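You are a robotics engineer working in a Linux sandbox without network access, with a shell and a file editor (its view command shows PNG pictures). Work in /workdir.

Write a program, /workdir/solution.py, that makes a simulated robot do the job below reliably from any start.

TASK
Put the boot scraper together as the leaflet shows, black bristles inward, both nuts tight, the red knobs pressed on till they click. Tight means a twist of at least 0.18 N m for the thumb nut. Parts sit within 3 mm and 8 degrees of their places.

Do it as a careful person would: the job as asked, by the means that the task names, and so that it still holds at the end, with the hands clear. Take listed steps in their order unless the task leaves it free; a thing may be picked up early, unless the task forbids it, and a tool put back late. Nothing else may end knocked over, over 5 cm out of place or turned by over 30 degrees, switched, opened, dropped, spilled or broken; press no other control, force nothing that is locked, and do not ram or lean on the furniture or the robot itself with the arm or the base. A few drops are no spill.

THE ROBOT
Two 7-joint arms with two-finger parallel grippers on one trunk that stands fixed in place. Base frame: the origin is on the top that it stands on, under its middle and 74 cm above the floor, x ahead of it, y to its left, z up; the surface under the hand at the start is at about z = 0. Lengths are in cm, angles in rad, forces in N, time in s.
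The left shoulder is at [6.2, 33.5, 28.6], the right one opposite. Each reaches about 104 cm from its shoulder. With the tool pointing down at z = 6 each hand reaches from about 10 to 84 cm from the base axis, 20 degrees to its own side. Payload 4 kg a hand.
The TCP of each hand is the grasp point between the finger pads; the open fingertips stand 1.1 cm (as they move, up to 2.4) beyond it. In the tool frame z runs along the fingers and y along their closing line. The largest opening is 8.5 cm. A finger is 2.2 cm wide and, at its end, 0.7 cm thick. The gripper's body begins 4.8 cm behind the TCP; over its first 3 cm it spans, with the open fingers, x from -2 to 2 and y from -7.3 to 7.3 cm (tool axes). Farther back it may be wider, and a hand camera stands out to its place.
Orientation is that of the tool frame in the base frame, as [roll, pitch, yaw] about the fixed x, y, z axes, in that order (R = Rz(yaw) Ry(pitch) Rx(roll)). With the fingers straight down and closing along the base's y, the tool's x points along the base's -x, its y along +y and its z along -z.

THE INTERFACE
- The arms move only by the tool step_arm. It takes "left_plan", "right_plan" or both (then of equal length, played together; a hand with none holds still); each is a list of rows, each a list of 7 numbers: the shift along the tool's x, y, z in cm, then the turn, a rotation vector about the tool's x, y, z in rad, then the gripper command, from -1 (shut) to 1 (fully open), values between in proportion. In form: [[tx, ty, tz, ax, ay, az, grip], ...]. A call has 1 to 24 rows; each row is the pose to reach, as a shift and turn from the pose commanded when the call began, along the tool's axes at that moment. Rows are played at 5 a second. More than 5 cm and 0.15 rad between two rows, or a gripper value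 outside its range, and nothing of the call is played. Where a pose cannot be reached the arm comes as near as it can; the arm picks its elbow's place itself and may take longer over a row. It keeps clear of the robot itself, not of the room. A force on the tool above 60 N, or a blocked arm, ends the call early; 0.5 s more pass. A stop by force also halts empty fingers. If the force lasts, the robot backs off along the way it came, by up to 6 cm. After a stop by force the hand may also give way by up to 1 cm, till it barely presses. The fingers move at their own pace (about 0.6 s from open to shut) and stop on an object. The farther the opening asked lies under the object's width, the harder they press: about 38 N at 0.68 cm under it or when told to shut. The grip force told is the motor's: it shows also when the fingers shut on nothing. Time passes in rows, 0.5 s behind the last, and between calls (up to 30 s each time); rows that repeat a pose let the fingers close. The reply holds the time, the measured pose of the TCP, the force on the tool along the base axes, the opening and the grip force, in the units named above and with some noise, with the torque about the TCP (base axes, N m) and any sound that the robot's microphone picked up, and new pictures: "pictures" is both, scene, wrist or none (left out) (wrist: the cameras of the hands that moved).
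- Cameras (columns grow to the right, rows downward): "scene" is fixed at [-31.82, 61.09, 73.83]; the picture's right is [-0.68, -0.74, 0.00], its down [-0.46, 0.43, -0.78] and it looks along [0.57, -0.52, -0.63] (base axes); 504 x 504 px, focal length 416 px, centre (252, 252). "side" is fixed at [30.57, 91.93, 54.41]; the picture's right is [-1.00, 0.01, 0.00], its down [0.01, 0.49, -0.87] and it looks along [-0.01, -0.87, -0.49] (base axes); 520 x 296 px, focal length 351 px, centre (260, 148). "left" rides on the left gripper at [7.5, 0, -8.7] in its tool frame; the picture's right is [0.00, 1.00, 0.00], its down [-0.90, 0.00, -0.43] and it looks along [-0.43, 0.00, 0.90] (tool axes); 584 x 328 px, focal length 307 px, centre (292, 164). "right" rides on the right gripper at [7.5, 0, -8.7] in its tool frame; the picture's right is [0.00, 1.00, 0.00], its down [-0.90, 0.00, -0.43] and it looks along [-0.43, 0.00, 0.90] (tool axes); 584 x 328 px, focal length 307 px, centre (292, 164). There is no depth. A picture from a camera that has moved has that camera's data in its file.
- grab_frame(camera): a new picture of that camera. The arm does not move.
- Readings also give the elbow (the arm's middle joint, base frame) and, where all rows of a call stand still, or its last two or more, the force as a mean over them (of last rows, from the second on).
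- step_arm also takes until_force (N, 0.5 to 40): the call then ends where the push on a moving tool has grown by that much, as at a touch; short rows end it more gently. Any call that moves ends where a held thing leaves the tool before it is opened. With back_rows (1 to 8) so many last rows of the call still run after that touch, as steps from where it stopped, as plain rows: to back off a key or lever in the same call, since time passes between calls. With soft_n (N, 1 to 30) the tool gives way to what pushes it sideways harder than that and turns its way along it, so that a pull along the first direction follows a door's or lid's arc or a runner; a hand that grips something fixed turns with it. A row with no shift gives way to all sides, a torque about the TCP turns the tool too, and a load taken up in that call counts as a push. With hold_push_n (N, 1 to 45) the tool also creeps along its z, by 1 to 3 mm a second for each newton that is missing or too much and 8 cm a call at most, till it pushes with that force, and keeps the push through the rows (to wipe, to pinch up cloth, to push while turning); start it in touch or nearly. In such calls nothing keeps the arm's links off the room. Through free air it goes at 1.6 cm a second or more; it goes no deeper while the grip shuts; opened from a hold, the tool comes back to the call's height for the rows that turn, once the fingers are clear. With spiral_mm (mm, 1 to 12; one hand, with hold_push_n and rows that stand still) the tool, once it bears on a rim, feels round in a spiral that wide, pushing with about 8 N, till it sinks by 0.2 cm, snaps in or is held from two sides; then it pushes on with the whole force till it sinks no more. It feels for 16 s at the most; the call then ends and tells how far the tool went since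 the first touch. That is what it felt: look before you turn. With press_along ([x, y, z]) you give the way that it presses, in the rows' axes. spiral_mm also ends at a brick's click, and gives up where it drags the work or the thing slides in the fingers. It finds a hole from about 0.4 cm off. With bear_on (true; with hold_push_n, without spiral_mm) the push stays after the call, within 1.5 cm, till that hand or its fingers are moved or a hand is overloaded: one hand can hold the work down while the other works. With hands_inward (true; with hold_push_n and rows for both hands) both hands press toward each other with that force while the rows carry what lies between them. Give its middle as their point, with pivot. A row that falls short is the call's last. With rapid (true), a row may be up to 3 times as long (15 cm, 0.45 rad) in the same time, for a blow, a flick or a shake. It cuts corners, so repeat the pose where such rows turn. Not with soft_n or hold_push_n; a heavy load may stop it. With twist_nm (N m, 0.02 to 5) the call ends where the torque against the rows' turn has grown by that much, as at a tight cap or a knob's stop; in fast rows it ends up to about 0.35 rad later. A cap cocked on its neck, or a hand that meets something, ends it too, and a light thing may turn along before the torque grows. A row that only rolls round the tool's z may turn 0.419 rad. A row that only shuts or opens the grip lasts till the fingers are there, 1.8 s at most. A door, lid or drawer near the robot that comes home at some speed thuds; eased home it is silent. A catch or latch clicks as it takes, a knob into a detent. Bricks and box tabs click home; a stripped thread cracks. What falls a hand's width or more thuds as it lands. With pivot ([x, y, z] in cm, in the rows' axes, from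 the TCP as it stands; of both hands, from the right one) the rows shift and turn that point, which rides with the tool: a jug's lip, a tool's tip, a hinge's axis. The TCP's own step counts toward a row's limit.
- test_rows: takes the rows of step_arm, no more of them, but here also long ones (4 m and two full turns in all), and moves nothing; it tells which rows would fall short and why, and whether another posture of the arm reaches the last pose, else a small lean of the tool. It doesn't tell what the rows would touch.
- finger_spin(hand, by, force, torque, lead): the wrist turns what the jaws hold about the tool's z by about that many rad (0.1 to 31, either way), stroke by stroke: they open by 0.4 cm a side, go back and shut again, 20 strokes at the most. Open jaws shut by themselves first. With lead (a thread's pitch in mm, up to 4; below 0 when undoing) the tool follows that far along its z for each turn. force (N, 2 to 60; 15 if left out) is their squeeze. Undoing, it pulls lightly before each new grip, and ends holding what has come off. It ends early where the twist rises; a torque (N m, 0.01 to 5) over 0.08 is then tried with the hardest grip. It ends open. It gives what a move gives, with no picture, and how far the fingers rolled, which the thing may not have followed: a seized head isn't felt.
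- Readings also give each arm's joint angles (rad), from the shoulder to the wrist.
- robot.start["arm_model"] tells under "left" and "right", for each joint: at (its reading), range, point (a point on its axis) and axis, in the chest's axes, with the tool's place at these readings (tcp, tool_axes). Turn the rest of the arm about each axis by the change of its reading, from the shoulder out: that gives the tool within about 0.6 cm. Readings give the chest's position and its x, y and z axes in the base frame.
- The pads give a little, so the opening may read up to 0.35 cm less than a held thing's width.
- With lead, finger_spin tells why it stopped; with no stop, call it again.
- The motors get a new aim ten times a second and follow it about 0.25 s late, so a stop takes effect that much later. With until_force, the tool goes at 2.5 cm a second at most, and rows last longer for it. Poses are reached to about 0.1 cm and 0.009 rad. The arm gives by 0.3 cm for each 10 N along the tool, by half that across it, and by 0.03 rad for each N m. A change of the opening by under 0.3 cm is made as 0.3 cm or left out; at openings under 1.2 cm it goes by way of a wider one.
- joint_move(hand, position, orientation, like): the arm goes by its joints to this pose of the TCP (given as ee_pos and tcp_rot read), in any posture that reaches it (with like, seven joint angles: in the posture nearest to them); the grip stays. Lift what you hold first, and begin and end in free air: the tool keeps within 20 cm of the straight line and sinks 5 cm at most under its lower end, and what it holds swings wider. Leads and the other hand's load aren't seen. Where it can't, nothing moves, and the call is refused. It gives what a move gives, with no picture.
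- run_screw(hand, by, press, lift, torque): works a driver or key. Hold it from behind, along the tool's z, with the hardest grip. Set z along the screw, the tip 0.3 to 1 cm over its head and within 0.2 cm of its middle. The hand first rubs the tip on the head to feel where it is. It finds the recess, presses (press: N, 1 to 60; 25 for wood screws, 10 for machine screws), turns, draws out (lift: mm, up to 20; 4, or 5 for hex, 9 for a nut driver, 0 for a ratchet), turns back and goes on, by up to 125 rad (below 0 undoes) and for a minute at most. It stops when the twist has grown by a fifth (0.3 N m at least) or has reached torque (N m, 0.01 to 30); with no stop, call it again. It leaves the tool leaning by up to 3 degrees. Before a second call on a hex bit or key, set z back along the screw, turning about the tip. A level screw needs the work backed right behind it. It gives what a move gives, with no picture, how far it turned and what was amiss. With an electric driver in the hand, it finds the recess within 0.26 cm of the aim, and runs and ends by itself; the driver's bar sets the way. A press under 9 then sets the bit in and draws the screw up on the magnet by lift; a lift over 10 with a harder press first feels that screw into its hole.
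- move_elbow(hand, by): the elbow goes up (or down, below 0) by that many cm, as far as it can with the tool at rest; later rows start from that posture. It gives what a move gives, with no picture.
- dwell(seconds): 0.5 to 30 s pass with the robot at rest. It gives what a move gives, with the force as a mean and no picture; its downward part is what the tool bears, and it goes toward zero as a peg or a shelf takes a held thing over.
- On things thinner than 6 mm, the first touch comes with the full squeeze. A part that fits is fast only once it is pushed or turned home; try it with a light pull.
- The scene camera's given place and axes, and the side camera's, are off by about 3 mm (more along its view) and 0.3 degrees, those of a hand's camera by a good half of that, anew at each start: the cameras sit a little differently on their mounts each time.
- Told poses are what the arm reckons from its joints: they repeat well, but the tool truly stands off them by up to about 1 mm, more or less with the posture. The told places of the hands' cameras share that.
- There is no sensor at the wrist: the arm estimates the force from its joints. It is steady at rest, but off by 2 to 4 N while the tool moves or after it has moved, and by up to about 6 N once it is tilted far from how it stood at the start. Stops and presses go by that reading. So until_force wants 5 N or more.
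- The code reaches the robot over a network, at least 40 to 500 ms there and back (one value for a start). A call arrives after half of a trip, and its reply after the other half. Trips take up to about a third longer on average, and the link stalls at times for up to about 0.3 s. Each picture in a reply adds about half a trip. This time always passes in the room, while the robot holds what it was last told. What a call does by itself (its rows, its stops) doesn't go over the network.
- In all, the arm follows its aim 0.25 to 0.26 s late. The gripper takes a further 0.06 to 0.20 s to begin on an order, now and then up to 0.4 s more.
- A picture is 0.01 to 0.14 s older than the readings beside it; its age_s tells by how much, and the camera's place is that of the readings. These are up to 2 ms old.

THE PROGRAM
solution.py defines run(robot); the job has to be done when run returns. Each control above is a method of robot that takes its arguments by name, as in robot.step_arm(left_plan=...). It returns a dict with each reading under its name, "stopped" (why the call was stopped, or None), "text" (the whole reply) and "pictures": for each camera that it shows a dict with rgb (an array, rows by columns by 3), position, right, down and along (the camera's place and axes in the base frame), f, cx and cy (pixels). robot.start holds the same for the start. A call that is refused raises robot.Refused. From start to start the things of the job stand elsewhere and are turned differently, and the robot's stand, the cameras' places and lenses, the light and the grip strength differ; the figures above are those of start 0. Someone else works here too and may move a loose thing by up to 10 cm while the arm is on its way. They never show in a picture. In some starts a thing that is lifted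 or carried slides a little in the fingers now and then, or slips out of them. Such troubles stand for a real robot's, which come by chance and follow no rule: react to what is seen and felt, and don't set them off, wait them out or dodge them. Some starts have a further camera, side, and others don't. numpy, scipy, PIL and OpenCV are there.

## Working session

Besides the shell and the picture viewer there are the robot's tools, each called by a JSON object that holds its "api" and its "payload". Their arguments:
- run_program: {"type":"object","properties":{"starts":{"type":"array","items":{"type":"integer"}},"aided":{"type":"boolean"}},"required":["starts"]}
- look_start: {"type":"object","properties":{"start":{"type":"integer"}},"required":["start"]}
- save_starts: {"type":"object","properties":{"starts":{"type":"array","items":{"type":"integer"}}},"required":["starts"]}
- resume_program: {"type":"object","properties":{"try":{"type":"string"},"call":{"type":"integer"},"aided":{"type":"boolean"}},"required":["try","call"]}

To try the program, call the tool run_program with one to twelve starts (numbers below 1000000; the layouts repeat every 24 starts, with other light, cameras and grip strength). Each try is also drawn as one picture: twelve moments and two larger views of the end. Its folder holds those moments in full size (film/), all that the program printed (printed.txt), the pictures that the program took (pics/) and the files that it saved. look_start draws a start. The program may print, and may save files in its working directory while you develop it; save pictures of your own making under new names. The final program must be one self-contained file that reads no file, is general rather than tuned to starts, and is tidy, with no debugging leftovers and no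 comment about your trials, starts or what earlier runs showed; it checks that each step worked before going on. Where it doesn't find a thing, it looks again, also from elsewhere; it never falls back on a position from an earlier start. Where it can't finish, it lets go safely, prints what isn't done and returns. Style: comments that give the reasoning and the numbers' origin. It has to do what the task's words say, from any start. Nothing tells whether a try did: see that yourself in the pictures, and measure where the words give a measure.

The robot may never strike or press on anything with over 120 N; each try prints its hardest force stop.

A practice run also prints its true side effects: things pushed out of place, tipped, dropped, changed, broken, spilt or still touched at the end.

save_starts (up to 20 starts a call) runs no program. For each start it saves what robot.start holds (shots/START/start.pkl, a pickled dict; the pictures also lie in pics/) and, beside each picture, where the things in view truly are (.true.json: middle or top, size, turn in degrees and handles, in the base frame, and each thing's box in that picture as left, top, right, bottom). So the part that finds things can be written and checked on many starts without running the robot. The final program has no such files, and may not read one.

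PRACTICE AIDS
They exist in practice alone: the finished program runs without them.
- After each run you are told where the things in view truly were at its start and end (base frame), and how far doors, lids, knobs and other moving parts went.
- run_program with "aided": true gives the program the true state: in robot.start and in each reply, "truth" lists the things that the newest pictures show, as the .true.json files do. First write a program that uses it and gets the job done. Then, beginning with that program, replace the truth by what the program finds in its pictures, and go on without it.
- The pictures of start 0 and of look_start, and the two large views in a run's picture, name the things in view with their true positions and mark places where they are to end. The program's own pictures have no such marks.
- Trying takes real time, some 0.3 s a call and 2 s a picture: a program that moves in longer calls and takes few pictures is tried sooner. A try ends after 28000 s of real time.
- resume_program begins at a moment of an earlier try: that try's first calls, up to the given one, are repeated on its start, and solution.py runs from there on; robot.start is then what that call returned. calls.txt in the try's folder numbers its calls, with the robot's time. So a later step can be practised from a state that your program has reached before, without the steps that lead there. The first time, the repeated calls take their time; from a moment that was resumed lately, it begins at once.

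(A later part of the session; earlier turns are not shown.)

```bash
cd /workdir; ls; wc -l dev/src/*.py; cat dev/src/00_head.py dev/src/10_poses.py dev/src/20_shapes.py dev/src/30_models.py
```

```text
dev
pics
runs
shots
solution.py
start0
tmp
    23 dev/src/00_head.py
    86 dev/src/10_poses.py
   167 dev/src/20_shapes.py
   111 dev/src/30_models.py
   313 dev/src/40_arms.py
   297 dev/src/50_vision.py
   165 dev/src/60_parts.py
   312 dev/src/70_scene.py
   295 dev/src/80_planning.py
   314 dev/src/90_job.py
  2083 total
"""Puts the boot scraper together as its leaflet shows.

Order: three sole brushes, two clamp bars, two thumb nuts, two lower and two
upper side brushes, two red knobs.

Every thing is a model of boxes and cylinders. The same models are matched to
the hand cameras' pictures, to find the things, and tested against the arms, to
plan grasps and paths. Each part is looked at before it is taken, in the hand,
and on its seat. A part that lies badly is first put down the right way up.

Lengths are in cm, forces in N, angles in rad; a pose is a 4 x 4 matrix.
"""
import contextlib
import functools
import heapq
import itertools
import re

import cv2
import numpy as np
from scipy import ndimage
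from scipy.spatial.transform import Rotation


# ------------------------------------------------------------------ poses

DEG = np.pi / 180
X, Y, Z = np.eye(3)
SIGNS = (1, -1)


def turn(axis, angle=1.0):
    """Rotation by angle * |axis|; an array of angles gives an array of poses."""
    vector = np.asarray(angle, float)[..., None] * np.asarray(axis, float)
    pose = np.tile(np.eye(4), vector.shape[:-1] + (1, 1))
    matrix = Rotation.from_rotvec(vector.reshape(-1, 3)).as_matrix()
    pose[..., :3, :3] = matrix.reshape(vector.shape[:-1] + (3, 3))
    return pose


def shift(x, y, z):
    pose = np.eye(4)
    pose[:3, 3] = x, y, z
    return pose


def raised(pose, height):
    return shift(0, 0, height) @ pose


def frame(z_axis, x_hint, origin):
    """The pose with this z axis whose x axis is nearest to the hint."""
    z_axis = unit(z_axis)
    y_axis = np.cross(z_axis, x_hint)
    if np.linalg.norm(y_axis) < 1e-6:
        y_axis = np.cross(z_axis, np.roll(x_hint, 1))
    y_axis = unit(y_axis)
    pose = shift(*origin)
    pose[:3, :3] = np.column_stack([np.cross(y_axis, z_axis), y_axis, z_axis])
    return pose


def inverse(pose):
    return np.linalg.inv(pose)


def apply(pose, points):
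    """Points (n x 3) or one point, moved by one pose or by each of several."""
    points = np.asarray(points, float)
    origin = pose[..., :3, 3] if points.ndim == 1 else pose[..., None, :3, 3]
    return points @ np.swapaxes(pose[..., :3, :3], -1, -2) + origin


def unit(vectors):
    vectors = np.asarray(vectors, float)
    return vectors / (np.linalg.norm(vectors, axis=-1, keepdims=True) + 1e-12)


def length(vectors):
    return np.linalg.norm(vectors, axis=-1)


def angle_between(a, b):
    return np.arccos(np.clip(np.sum(unit(a) * unit(b), axis=-1), -1, 1))


def rotation_vector(pose):
    return Rotation.from_matrix(pose[..., :3, :3]).as_rotvec()


def twisted(pose, twist, centre):
    """The pose turned by twist[3:] about a point, then shifted by twist[:3]."""
    return shift(*(centre + twist[:3])) @ turn(twist[3:]) @ shift(*-centre) @ pose


def twist_between(start, end, centre):
    """The twist about this point that takes one pose to the other."""
    motion = end @ inverse(start)
    return np.r_[apply(motion, centre) - centre, rotation_vector(motion)]


def circle(count):
    return np.arange(count) * 2 * np.pi / count


def spaced(low, high, step):
    """From low to high, both included, at most a step apart."""
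    return np.linspace(low, high, int(np.ceil(abs(high - low) / step - 1e-9)) + 1)


# ----------------------------------------------------------------- shapes

PAINTS = (OTHER, ROBOT, TABLE, PLANK, WOOD, GREEN, RED, BRASS, STEEL, BLACK, BROWN,
          HOLE) = range(12)


class Shape:
    """A union of painted solids: boxes, and cylinders along their own z."""

    def __init__(self, poses=(), halves=(), rounds=(), paints=()):
        self.poses = np.reshape(poses, (-1, 4, 4))
        self.halves = np.reshape(halves, (-1, 3))
        self.rounds = np.array(rounds, bool)
        self.paints = np.array(paints, int)

    def _fields(self):
        return self.poses, self.halves, self.rounds, self.paints

    def __len__(self):
        return len(self.paints)

    def __getitem__(self, which):
        return Shape(*(field[which] for field in self._fields()))

    def __add__(self, other):
        return Shape(*map(np.concatenate, zip(self._fields(), other._fields())))

    def at(self, pose):
        return Shape(pose @ self.poses, self.halves, self.rounds, self.paints)

    def bounds(self):
        """The lower and upper corner of each solid's upright bounding box."""
        extent = np.einsum('kij,kj->ki', np.abs(self.poses[:, :3, :3]), self.halves)
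        return self.poses[:, :3, 3] - extent, self.poses[:, :3, 3] + extent

    def near(self, points, reach):
        """The solids that may lie within this reach of the points."""
        points = np.reshape(points, (-1, 3))
        low, high = self.bounds()
        return self[np.all((low < points.max(0) + reach) & (high > points.min(0) - reach), 1)]

    def _local(self, points):
        return (points - self.poses[:, None, :3, 3]) @ self.poses[:, :3, :3]

    def distances(self, points):
        """Signed distance of each point (columns) from each solid (rows)."""
        local = self._local(points)
        out = np.abs(local) - self.halves[:, None]
        radial = length(local[self.rounds, :, :2]) - self.halves[self.rounds, :1]
        out[self.rounds, :, 0], out[self.rounds, :, 1] = radial, -np.inf
        return length(np.maximum(out, 0)) + np.minimum(out.max(-1), 0)

    def clearance(self, points, radii=0.0, enough=3.0):
        """The least gap between the shape and these balls, capped at `enough`."""
        solids = self.near(points, enough + np.max(radii))
        if not len(solids):
            return enough
        gaps = solids.distances(points.reshape(-1, 3)).min(0).reshape(points.shape[:-1])
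        return min(enough, float(np.min(gaps - radii)))

    def spans(self, origin, rays):
        """Where each ray (columns) enters and leaves each solid (rows); inf for a miss."""
        start = self._local(origin[None])
        along = rays @ self.poses[:, :3, :3]
        along = np.where(np.abs(along) < 1e-9, 1e-9, along)
        middle, half = -start / along, self.halves[:, None] / np.abs(along)
        enter, leave = (middle - half).max(-1), (middle + half).min(-1)
        k = self.rounds
        square = np.sum(along[k, :, :2] ** 2, -1)
        nearest = -np.sum(start[k, :, :2] * along[k, :, :2], -1) / square
        chord = nearest ** 2 - (np.sum(start[k, :, :2] ** 2, -1) - self.halves[k, :1] ** 2) / square
        chord = np.sign(chord) * np.sqrt(np.abs(chord))
        enter[k], leave[k] = np.maximum(enter[k], nearest - chord), np.minimum(leave[k], nearest + chord)
        miss = (leave < enter) | (leave < 0)
        return np.where(miss, np.inf, enter), np.where(miss, np.inf, leave)

    def cast(self, origin, rays):
        """Depth and paint of what each ray meets first; inf and OTHER for nothing."""
        if not len(self):
            return np.full(len(rays), np.inf), np.full(len(rays), OTHER)
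        enter = self.spans(origin, rays)[0]
        depth = enter.min(0)
        return depth, np.where(np.isfinite(depth), self.paints[enter.argmin(0)], OTHER)

    def corners(self):
        """The eight corners of each solid's own box."""
        return apply(self.poses, self.halves[:, None] * list(itertools.product(SIGNS, repeat=3)))

    def paint_at(self, points):
        """The paint of the last solid that holds each point; OTHER outside the shape."""
        inside = self.distances(points)[::-1] < 0
        return np.where(inside.any(0), self.paints[::-1][inside.argmax(0)], OTHER)

    def edges(self, step):
        """Samples on the edges that can show: point, direction, length and solid."""
        rows = []
        for k, (half, is_round) in enumerate(zip(self.halves, self.rounds)):
            if is_round:
                count = max(10, int(2 * np.pi * half[0] / step))
                for out, sign in itertools.product(apply(turn(Z, circle(count)), X), SIGNS):
                    rows.append((k, out * half[0] + sign * half[2] * Z, out, Z, 2 * np.pi * half[0] / count))
                continue
            for along, a, b in ((X, Y, Z), (Y, Z, X), (Z, X, Y)):
                count = max(2, int(2 * (half @ along) / step))
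                for t, s1, s2 in itertools.product((np.arange(count) + 0.5) / count * 2 - 1, SIGNS, SIGNS):
                    rows.append((k, half * (t * along + s1 * a + s2 * b), a, b, 2 * (half @ along) / count))
        solid, points, a, b, sizes = map(np.array, zip(*rows))
        points, a, b = (np.einsum('nij,nj->ni', self.poses[solid, :3, :3], v) for v in (points, a, b))
        points += self.poses[solid, :3, 3]
        # Where faces of one paint run on into each other, the four quadrants round
        # the line are alike in pairs, and no edge shows.
        p, q, r, s = (self.paint_at(points + 0.02 * (s1 * a + s2 * b)) for s1 in SIGNS for s2 in SIGNS)
        shows = ~((p == q) & (r == s) | (p == r) & (q == s)) & (np.min([p, q, r, s], 0) == OTHER)
        return points[shows], np.cross(a, b)[shows], sizes[shows], solid[shows]

    def flanks(self, eye, step):
        """Like edges(), for the lines where the cylinders' sides turn away from an eye."""
        rows = [(np.zeros((0, 3)), np.zeros((0, 3)), np.zeros(0), np.zeros(0, int))]
        for k in np.flatnonzero(self.rounds & (self.paints != HOLE)):
            pose, (radius, _, half) = self.poses[k], self.halves[k]
            x, y, _ = (eye - pose[:3, 3]) @ pose[:3, :3]
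            if np.hypot(x, y) > 1.5 * radius:
                count = max(2, int(2 * half / step))
                angles = np.arctan2(y, x) + np.repeat(SIGNS, count) * np.arccos(radius / np.hypot(x, y))
                heights = np.tile((np.arange(count) + 0.5) / count * 2 - 1, 2) * half
                points = apply(pose, np.c_[radius * np.cos(angles), radius * np.sin(angles), heights])
                rows.append((points, np.tile(pose[:3, 2], (2 * count, 1)),
                             np.full(2 * count, 2 * half / count), np.full(2 * count, k)))
        return tuple(map(np.concatenate, zip(*rows)))

    def surface(self, step):
        """Points on the solids' surfaces, at most a step apart."""
        clouds = []
        for pose, half, is_round in zip(self.poses, self.halves, self.rounds):
            if is_round:
                around = turn(Z, circle(max(8, int(2 * np.pi * half[0] / step) + 1)))
                ring = apply(around, X * half[0])
                points = [ring + z * Z for z in spaced(-half[2], half[2], step)]
                points += [ring[::2] / 2 + z * Z for z in (-half[2], half[2])]
                points = np.concatenate(points)
            else:
                points = np.array(list(itertools.product(*(spaced(-h, h, step) for h in half))))
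                points = points[np.any(np.abs(points) > half - 1e-6, 1)]
            clouds.append(apply(pose, points))
        return np.concatenate(clouds)


def box(paint, *spans):
    """A box from three spans (from, to); a single number h stands for (-h, h)."""
    spans = np.array([(-s, s) if np.isscalar(s) else s for s in spans], float)
    return Shape(shift(*spans.mean(1)), np.ptp(spans, axis=1) / 2, [False], [paint])


def rod(paint, radius, start, end):
    start, end = np.array(start, float), np.array(end, float)
    return Shape(frame(end - start, X, (start + end) / 2),
                 [radius, radius, length(end - start) / 2], [True], [paint])


def peg(paint, radius, x, y, bottom, top):
    return rod(paint, radius, (x, y, bottom), (x, y, top))


def union(shapes):
    return sum(shapes, Shape())


# ----------------------------------------------------------------- models
# All sizes were measured in close pictures from the hand cameras.

# The scraper's frame: origin on the table under the plate's middle, x along the
# sole brushes and toward the leaflet, y along the line of the two posts.
BOARD_X, BOARD_Y, BOARD_TOP = 17.0, 44.0, 1.2
PLATE_X, PLATE_Y, PLATE_TOP = 10.4, 14.4, 2.4
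LEDGE_TOP, STUD_X, STUD_TOP, PIN_Y = 3.4, 8.4, 5.2, 5.5
SOLE_PITCH = 5.0
POST_Y, PEDESTAL_TOP, POST_TOP, TIP_TOP = 12.2, 7.4, 14.3, 15.4


def scraper_base():
    solids = [box(GREEN, PLATE_X, PLATE_Y, (BOARD_TOP, PLATE_TOP))]
    for s in SIGNS:
        solids += [box(GREEN, (s * 7.55, s * 9.27), 7.0, (PLATE_TOP, LEDGE_TOP)),
                   peg(STEEL, 0.3, s * STUD_X, 0, LEDGE_TOP, STUD_TOP),
                   box(GREEN, 1.08, 1.08, (PLATE_TOP, PEDESTAL_TOP)).at(shift(0, s * POST_Y, 0)),
                   box(GREEN, 0.59, 0.59, (PEDESTAL_TOP, POST_TOP)).at(shift(0, s * POST_Y, 0)),
                   peg(STEEL, 0.37, 0, s * POST_Y, POST_TOP, TIP_TOP)]
        for t in SIGNS:
            solids.append(peg(STEEL, 0.29, s * STUD_X, t * PIN_Y, LEDGE_TOP, 4.1))
            solids += [box(GREEN, (s * 4.5, s * 5.9), (y + t * 1.66, y + t * 2.0), (PLATE_TOP, 3.05))
                       for y in (-SOLE_PITCH, 0, SOLE_PITCH)]
    return union(solids)


BASE = scraper_base()
# The board bears two pairs of rails for the bars and two pegs for the nuts.
BOARD = union([box(PLANK, BOARD_X, BOARD_Y, (-1, BOARD_TOP))]
              + [box(WOOD, x, (y - 0.36, y + 0.36), (BOARD_TOP, 2.0))
                 for x in ((3.4, 7.9), (9.5, 14.0)) for y in (23.5, 30.5)]
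              + [peg(WOOD, radius, -12.5, y, BOARD_TOP, top)
                 for radius, top in ((0.6, 1.5), (0.2, 2.4)) for y in (-21, -27)])
WALL_X = 38.0
TABLE_TOP = box(TABLE, (-60, WALL_X), 90, (-4, 0))
# Keep-out zones of the work station: the leaflet, an A-frame 42 wide whose front
# rises 26.5 over 14.5 from the board's edge; the wall behind it; and the laundry
# basket, 13 high, beyond the board's left end.
LEAFLET = (box(OTHER, (0, 30.4), 21.2, (-3, 0)).at(shift(17.4, 0, 0) @ turn(Y, -61 * DEG))
           + box(OTHER, (31.5, WALL_X), 21.2, (0, 26.5)))
STATION = (LEAFLET + box(OTHER, (WALL_X, WALL_X + 20), 150, (-4, 150))
           + box(OTHER, (-18, 13), (45, 64), (0, 13)))

# Each part's long axis is its x, and z is up when it sits on the scraper.
SOLE_SHAPE = (box(WOOD, 7.43, 1.58, (0, 0.95)) + box(WOOD, 6.17, 1.58, (0.95, 1.9))
              + box(BROWN, 5.7, 1.28, (1.9, 4.36)))
BAR_SHAPE = (box(STEEL, 7.0, (-1.0, 1.9), (0, 0.29))
             + union(box(STEEL, (s * 2.82, s * 7.0), (1.56, 1.9), (0.29, 3.0)) for s in SIGNS)
             + union(peg(HOLE, 0.33, x, 0, -0.005, 0.295) for x in (-PIN_Y, 0, PIN_Y)))
NUT_SHAPE = (peg(BRASS, 1.31, 0, 0, 0.58, 1.6) + peg(BRASS, 0.75, 0, 0, 0, 0.58)
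             + peg(HOLE, 0.3, 0, 0, -0.005, 1.605))
SIDE_SHAPE = (box(WOOD, 5.49, 1.3, 1.68) + box(BLACK, 5.1, (1.3, 3.85), 1.3)
              + box(HOLE, 0.65, 0.65, 1.685))
KNOB_SHAPE = (peg(RED, 1.28, 0, 0, 0, 1.76) + peg(RED, 0.87, 0, 0, 1.76, 2.09)
              + peg(HOLE, 0.42, 0, 0, -0.005, 1.1))

# The robot's own fixed parts, in its base frame: the mast with its foot and
# bracket, and the two arms' columns.
MAST = (peg(ROBOT, 4.7, 0, 0, 0, 5) + peg(ROBOT, 3.8, 0, 0, 5, 9)
        + box(ROBOT, (-12, 8.2), 2.7, (8.5, 12)) + rod(ROBOT, 1.8, (0, 0, 10), (-20, 0, 90)))
SHOULDERS = {'left': np.array([6.0, 33.0, 28.58]), 'right': np.array([6.0, -33.0, 28.58])}
COLUMNS = union(peg(ROBOT, 4.7, x, y, 0, 22) + peg(ROBOT, 6.0, x, y, 22, z + 4.6)
                for x, y, z in SHOULDERS.values())
# The robot keeps the fingers' linkage farther off these than their size asks, as test_rows tells.
SELF_GUARD = peg(ROBOT, 5.4, 0, 0, 4.5, 10) + union(peg(ROBOT, 6.4, x, y, 5, 15) for x, y, _ in SHOULDERS.values())

# The gripper, in the tool frame.
OPEN, PAD_LENGTH, PAD_HALF = 8.5, 3.75, 1.1
CAMERA = frame((-0.43, 0, 0.903), Y, (7.51, 0, -8.675))
WRIST_BODY = (peg(ROBOT, 3.9, 0, 0, -26, -10) + box(ROBOT, (-5.5, -3), 1.7, (-12, -8.2))
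              + box(ROBOT, (3.7, 9.8), 1.8, (-12.5, -8.2))
              + box(ROBOT, (3.7, 8), 4.5, (-16.5, -13.5)))


def fingertip(gap):
    """How far the tips stand beyond the TCP: each finger swings on a 5.7 cm link."""
    return 1.08 + 0.95 * (np.sqrt(5.715 ** 2 - (gap / 2 - 0.49) ** 2) - 4.3)


def fingers(gap):
    """The palm and, for each side, pad, finger, knuckle, inner and outer link."""
    def link(half_width, start, end):
        start, end = np.r_[0, start], np.r_[0, end]
        return box(ROBOT, half_width, 0.65, (0, length(end - start))).at(frame(end - start, X, start))

    tip, y = fingertip(gap), gap / 2
    solids = [box(ROBOT, 2.0, 3.8, (-10, -6.5)), box(ROBOT, 1.5, 2.0, (-6.5, -4.8))]
    for s in SIGNS:
        solids += [box(ROBOT, PAD_HALF, (s * y, s * (y + 0.7)), (tip - PAD_LENGTH, tip)),
                   box(ROBOT, 0.8, (s * (y + 0.7), s * (y + 1.35)), (tip - 4.5, tip - 0.6)),
                   box(ROBOT, 1.4, (s * y, s * (y + 2.9)), (tip - 5.6, tip - 4.45)),
                   link(1.8, (s * (y + 0.7), tip - 4.7), (s * 1.3, -8.5)),
                   link(1.5, (s * (y + 2.4), tip - 4.9), (s * (5.75 + 0.09 * gap), -6.9 - 0.3 * gap))]
    return union(solids)


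@functools.lru_cache(None)
def gripper_balls(gap):
    """Points and radii that stand for the gripper in clearance tests.

    They lie densely on the fingertips, which work among thin pins. Elsewhere
    they are sparse and have a radius to make up for it.
    """
    shape = fingers(gap)
    at_tip = shape.poses[:, 2, 3] > fingertip(gap) - 3
    clouds = shape[at_tip].surface(0.75), shape[~at_tip].surface(1.6), WRIST_BODY.surface(3.0)
    radii = np.repeat([0, 0.1, 0.5], [len(cloud) for cloud in clouds])
    return np.concatenate(clouds), radii
```

```bash
cd /workdir; cat dev/src/40_arms.py
```

```text
# ------------------------------------------------------------------- arms
# Each arm is a shoulder, an elbow and a wrist joined by straight links. Lengths,
# ranges and the joints' senses are those of the robot's arm model.

UPPER_ARM, FOREARM, HAND = 42.08, 31.43, 30.95
JOINT_LOW = np.array([-3.054, -2.199, -3.054, 0.035, -3.054, -2.042, -3.054])
JOINT_HIGH = np.array([3.054, 2.199, 3.054, 2.531, 3.054, 2.042, 3.054])
JOINT_SENSE = {'left': np.array([-1, 1, 1, 1, 1, 1, 1]), 'right': np.array([1, 1, -1, 1, -1, 1, -1])}
SWIVELS = np.linspace(-1.2, 1.2, 13)  # the elbow's turn about the shoulder-wrist line; 0 is up
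LINK_RADIUS, WRIST_RADIUS = 4.8, 5.5
ROW_SHIFT, ROW_TURN, ROWS = 4.0, 0.13, 24  # a little under the limits of step_arm


class Setback(Exception):
    """A step went wrong, and may be tried again after a new look."""


class NoWay(Setback):
    """No clear path leads there; nothing has been disturbed."""


class Slipped(Setback):
    """The held part has left the fingers."""


def forward(side, posture):
    """Elbow, wrist and tool pose for joint angles (one set or several)."""
    q = np.moveaxis(np.asarray(posture) * JOINT_SENSE[side], -1, 0)
    upper = turn(Z, q[0]) @ turn(Y, q[1]) @ turn(Z, q[2])
    fore = upper @ turn(Y, q[3])
    tool = fore @ turn(Z, q[4]) @ turn(Y, q[5]) @ turn(Z, q[6] + np.pi)
    elbow = SHOULDERS[side] + UPPER_ARM * upper[..., :3, 2]
    wrist = elbow + FOREARM * fore[..., :3, 2]
    tool[..., :3, 3] = wrist + HAND * tool[..., :3, 2]
    return elbow, wrist, tool


def ball_joint(matrix):
    """Both sets of z-y-z angles that give these rotations."""
    first = np.arctan2(matrix[..., 1, 2], matrix[..., 0, 2])
    bend = np.arccos(np.clip(matrix[..., 2, 2], -1, 1))
    last = np.arctan2(matrix[..., 2, 1], -matrix[..., 2, 0])
    return (np.stack([first, bend, last], -1),
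            np.stack([first - np.copysign(np.pi, first), -bend, last - np.copysign(np.pi, last)], -1))


def postures(side, tools):
    """For each tool pose, all postures that reach it and how awkward each is.

    Like all costs in planning, the awkwardness is the joint travel in rad that is
    worth avoiding it. It is infinite out of reach. Column k is the same family of
    postures for every pose, so it follows the arm along a short path.
    """
    reach = tools[:, :3, 3] - HAND * tools[:, :3, 2] - SHOULDERS[side]
    span, line = length(reach)[:, None, None], unit(reach)[:, None]
    cosine = (span ** 2 + UPPER_ARM ** 2 - FOREARM ** 2) / (2 * span * UPPER_ARM)
    up = unit(Z - line * line[..., 2:])
    out = np.cos(SWIVELS)[:, None] * up + np.sin(SWIVELS)[:, None] * np.cross(line, up)
    upper = np.minimum(cosine, 1) * line + np.sqrt(np.maximum(1 - cosine ** 2, 0)) * out
    fore = unit(reach[:, None] - UPPER_ARM * upper)
    hinge = np.cross(out, line)
    upper_axes = np.stack([np.cross(hinge, upper), hinge, upper], -1)
    fore_axes = np.stack([np.cross(hinge, fore), hinge, fore], -1)
    wrist_axes = np.swapaxes(fore_axes, -1, -2) @ (tools[:, None, :3, :3] * [-1, -1, 1])
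    bend = angle_between(upper, fore)[..., None]
    q = np.concatenate([np.concatenate([shoulder, bend, wrist], -1)
                        for shoulder in ball_joint(upper_axes) for wrist in ball_joint(wrist_axes)], 1)
    q *= JOINT_SENSE[side]
    room = np.minimum(q - JOINT_LOW, JOINT_HIGH - q)
    cost = (2 * np.tile(SWIVELS, 4) ** 2 + 12 * np.sum(np.maximum(0.45 - room, 0) ** 2, -1)
            + 0.3 * (q[..., 2] ** 2 + q[..., 4] ** 2))
    # The real links have small offsets, so stay 0.07 rad inside the ranges, and keep the elbow bent.
    return q, np.where((room.min(-1) > 0.07) & (q[..., 3] > 0.25), cost, np.inf)


def drawn_in(side, toward, roll):
    """The posture with the upper arm upright, the forearm level and pointing toward
    a place, and the hand hanging 40 cm over the table: above all that stands there."""
    x, y, _ = toward - SHOULDERS[side]
    return np.r_[np.array([np.arctan2(y, x), 0, 0, np.pi / 2, 0, np.pi / 2]) * JOINT_SENSE[side][:6], roll]


def effort(start, end):
    """The cost of a joint move: a fixed part, and the angle of its busiest joint."""
    return 1.0 + np.abs(end - start).max(-1)


def joint_path(start, end):
    """Postures 0.04 rad apart, which is 3 cm at the tool at the most."""
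    return np.linspace(start, end, 3 + int(np.abs(end - start).max() / 0.04))


def along_line(start, end, count):
    """So many poses, evenly from one pose to another, both included."""
    part = np.linspace(0, 1, count)
    poses = start @ turn(rotation_vector(inverse(start) @ end), part)
    poses[:, :3, 3] = start[:3, 3] + part[:, None] * (end - start)[:3, 3]
    return poses


class Arm:
    """One arm: its last readings, its clearances and its moves."""

    def __init__(self, body, side):
        self.body, self.side = body, side
        self.opening = OPEN   # as commanded; `gap` is as measured
        self.part = None      # the part that it holds,
        self.hold = None      # the tool's pose in that part's frame,
        self.first_hold = None  # the same as it was taken, or after it last slid,
        self.width = None     # and the gap that was read as the fingers shut on it
        self.mount = np.eye(4)  # the hand camera's true place, seen from its told place
        self.rest = None      # the posture in which it waits for the other arm
        self.read(body.robot.start)

    def read(self, reply):
        self.tool = shift(*reply[self.side + '_ee_pos'])
        self.tool[:3, :3] = Rotation.from_euler('xyz', reply[self.side + '_tcp_rot']).as_matrix()
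        self.posture = np.array(reply[self.side + '_joint angles'], float)
        self.force = np.array(reply[self.side + '_ft_force'], float)
        self.gap = float(np.clip(reply[self.side + '_finger_gap'], 0, OPEN))

    @property
    def other(self):
        return next(arm for arm in self.body.arms if arm is not self)

    @property
    def grip(self):
        return self.opening / OPEN * 2 - 1

    @property
    def is_resting(self):
        (elbow, wrist, tool), (rest_elbow, rest_wrist, rest_tool) = (forward(self.side, q) for q in (self.posture, self.rest))
        return length([elbow - rest_elbow, wrist - rest_wrist, (tool - rest_tool)[:3, 3]]).max() < 4

    def reluctance(self, place):
        """The cost of using this arm there: it may be far off, and the other must make way."""
        return 0.12 * length(place - SHOULDERS[self.side]) + (0 if self.other.is_resting else 3)

    def shape(self, posture=None):
        """The arm as an obstacle, as it stands or in another posture."""
        elbow, wrist, tool = forward(self.side, self.posture if posture is None else posture)
        if posture is None:
            tool = self.tool
        joints = [SHOULDERS[self.side], elbow, wrist, apply(tool, -26 * Z)]
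        links = [rod(ROBOT, WRIST_RADIUS, a - 4 * unit(b - a), b + 4 * unit(b - a))
                 for a, b in zip(joints, joints[1:])]
        return union(links) + (fingers(self.gap) + WRIST_BODY).at(tool)

    def tool_path(self, path):
        """The tool's poses along a path; where it starts here, the model's error is faded out."""
        tools = forward(self.side, path)[2]
        if np.array_equal(path[0], self.posture):
            tools[:, :3, 3] += np.linspace(1, 0, len(path))[:, None] * (self.tool - tools[0])[:3, 3]
        return tools

    def link_clearance(self, path, obstacles):
        """The least gap between the links and the obstacles, in these postures."""
        elbow, wrist, _ = forward(self.side, path)
        # The first 15 cm of the upper arm are left out: they touch the arm's own column.
        points = ([SHOULDERS[self.side] + t * (elbow - SHOULDERS[self.side]) for t in spaced(0.4, 1, 0.1)]
                  + [elbow + t * (wrist - elbow) for t in spaced(0.15, 1, 0.13)])
        radii = np.r_[np.full(len(points) - 1, LINK_RADIUS), WRIST_RADIUS]
        return obstacles.clearance(np.stack(points, -2), radii)

    def clearance(self, path, obstacles):
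        """The least gap of links, gripper and load along a path of postures."""
        points, radii = gripper_balls(round(self.gap, 1))
        if self.part:
            load = apply(inverse(self.hold), self.part.kind.points[::2])
            points, radii = np.r_[points, load], np.r_[radii, np.zeros(len(load))]
        tools = self.tool_path(path)
        gaps = [obstacles.clearance(apply(tools[i:i + 4], points), radii) for i in range(0, len(tools), 4)]
        return min(self.link_clearance(path, obstacles), *gaps)

    def route(self, goal, obstacles, refused):
        """The quickest clear chain of joint moves to a posture, or None.

        Besides going straight, the arm may rise before it sets off, come down from
        above, or draw itself in as at rest and swing round.
        """
        nodes = [self.posture, goal]
        for end in nodes[:2]:
            above = np.array([shift(0, 0, rise) for rise in (5, 12, 22, 32)]) @ self.tool_path(end[None])
            for options, costs in zip(*postures(self.side, above)):
                costs = costs + 3 * effort(end, options)
                if np.isfinite(costs.min()):
                    nodes.append(options[costs.argmin()])
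            nodes.append(drawn_in(self.side, forward(self.side, end)[1], end[6]))
        # An end may lie nearer to things than the 1.5 cm kept elsewhere.
        margins = [min(1.5, self.clearance(end[None], obstacles) - 0.2) for end in nodes[:2]]
        margins += [1.5] * (len(nodes) - 2)

        def is_clear(i, j):
            path = joint_path(nodes[i], nodes[j])
            return (not any(np.abs(path - middle).max(1).min() < 0.15 for middle in refused)
                    and self.clearance(path, obstacles) >= min(margins[i], margins[j]))

        queue, reached = [(0.0, [0])], set()
        while queue:
            cost, chain = heapq.heappop(queue)
            last = chain[-1]
            if last in reached or (last != 0 and not is_clear(chain[-2], last)):
                continue
            if last == 1:
                return [step for i, j in zip(chain, chain[1:]) for step in self.legs(nodes[i], nodes[j])]
            reached.add(last)
            for i in set(range(len(nodes))) - reached:
                heapq.heappush(queue, (cost + effort(nodes[last], nodes[i]), chain + [i]))
        return None

    def legs(self, start, end):
        """A joint move, halved till joint_move takes it as it is: it won't stray
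        20 cm from the straight line, nor sink 5 cm under its ends."""
        places = forward(self.side, joint_path(start, end))[2][:, :3, 3]
        stray = length(places[:, None] - np.linspace(places[0], places[-1], 20)).min(1).max()
        if stray < 15 and places[:, 2].min() > places[[0, -1], 2].min() - 3:
            return [end]
        return self.legs(start, (start + end) / 2) + self.legs((start + end) / 2, end)

    def travel(self, posture, obstacles):
        """Goes to a posture through free air."""
        refused = []
        while len(refused) < 4:
            chain = self.route(posture, obstacles, refused)
            if chain is None:
                break
            try:
                for step in chain:
                    tool = forward(self.side, step)[2]
                    reply = self.body.call(
                        'joint_move', hand=self.side, position=tool[:3, 3].tolist(), like=step.tolist(),
                        orientation=Rotation.from_matrix(tool[:3, :3]).as_euler('xyz').tolist())
                    self.check_load()
                    if reply['stopped']:
                        raise Setback('the arm was stopped on its way: ' + reply['stopped'])
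                return
            except NoWay:
                refused.append((self.posture + step) / 2)
        raise NoWay('no clear way for the %s arm' % self.side)

    def check_load(self):
        if self.part:
            self.part.pose = self.tool @ inverse(self.hold)
            if self.gap < max(self.width - 1.0, self.width / 3):
                part, self.part = self.part, None
                part.is_lost = True
                raise Slipped('a %s slipped from the fingers' % part.kind.name)

    def rows(self, poses):
        """Rows of step_arm for these tool poses."""
        steps = inverse(self.tool) @ np.array(poses)
        return np.c_[steps[:, :3, 3], rotation_vector(steps), np.full(len(steps), self.grip)].round(5).tolist()

    def play(self, rows, **options):
        """One call of step_arm; tells why it stopped, if it did."""
        reply = self.body.call('step_arm', **{self.side + '_plan': rows}, **options)
        self.check_load()
        return reply['stopped']

    def stay(self, count, **options):
        """So many rows without a move, for the fingers or for a push."""
        return self.play(self.rows([self.tool] * count), **options)

    def roll_to(self, goal, step, **options):
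        """Only rolls about the tool's z, to the roll of a pose; tells why it stopped, if it did."""
        angles = spaced(0, rotation_vector(inverse(self.tool) @ goal)[2] or step / 100, step)[1:]
        return self.play([[0, 0, 0, 0, 0, float(angle), self.grip] for angle in angles], **options)

    def slide(self, goal, step=ROW_SHIFT, **options):
        """Goes straight to a tool pose; tells why it stopped, if it did."""
        while True:
            rows = max(length((goal - self.tool)[:3, 3]) / step,
                       length(rotation_vector(inverse(self.tool) @ goal)) / ROW_TURN)
            poses = along_line(self.tool, goal, int(rows) + 2)[1:]
            stopped = self.play(self.rows(poses[:ROWS]), **options)
            if stopped or len(poses) <= ROWS:
                return stopped
            if length((poses[ROWS - 1] - self.tool)[:3, 3]) > 2:
                raise Setback('the %s arm fell short' % self.side)

    def can_slide(self, *goals):
        reply = self.body.robot.test_rows(**{self.side + '_plan': self.rows(goals)})
        return 'fall short' not in reply['text']

    def open_to(self, opening):
        self.opening = float(np.clip(opening, 0, OPEN))
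        self.stay(2)

    def let_go(self, opening):
        self.part = None
        self.open_to(opening)


class Body:
    """The robot: both arms, kept up to date with every reply."""

    def __init__(self, robot):
        self.robot = robot
        self.reply = robot.start
        self.arms = [Arm(self, side) for side in SHOULDERS]
        self.clicks = 0  # how many have been heard

    def call(self, name, **arguments):
        try:
            self.reply = getattr(self.robot, name)(**arguments)
        except self.robot.Refused as refusal:
            raise NoWay('the robot refused a move (%s)' % refusal) from None
        self.clicks += bool(re.search('heard:.*(snap|click)', self.reply['text']))
        for arm in self.arms:
            arm.read(self.reply)
        return self.reply
```

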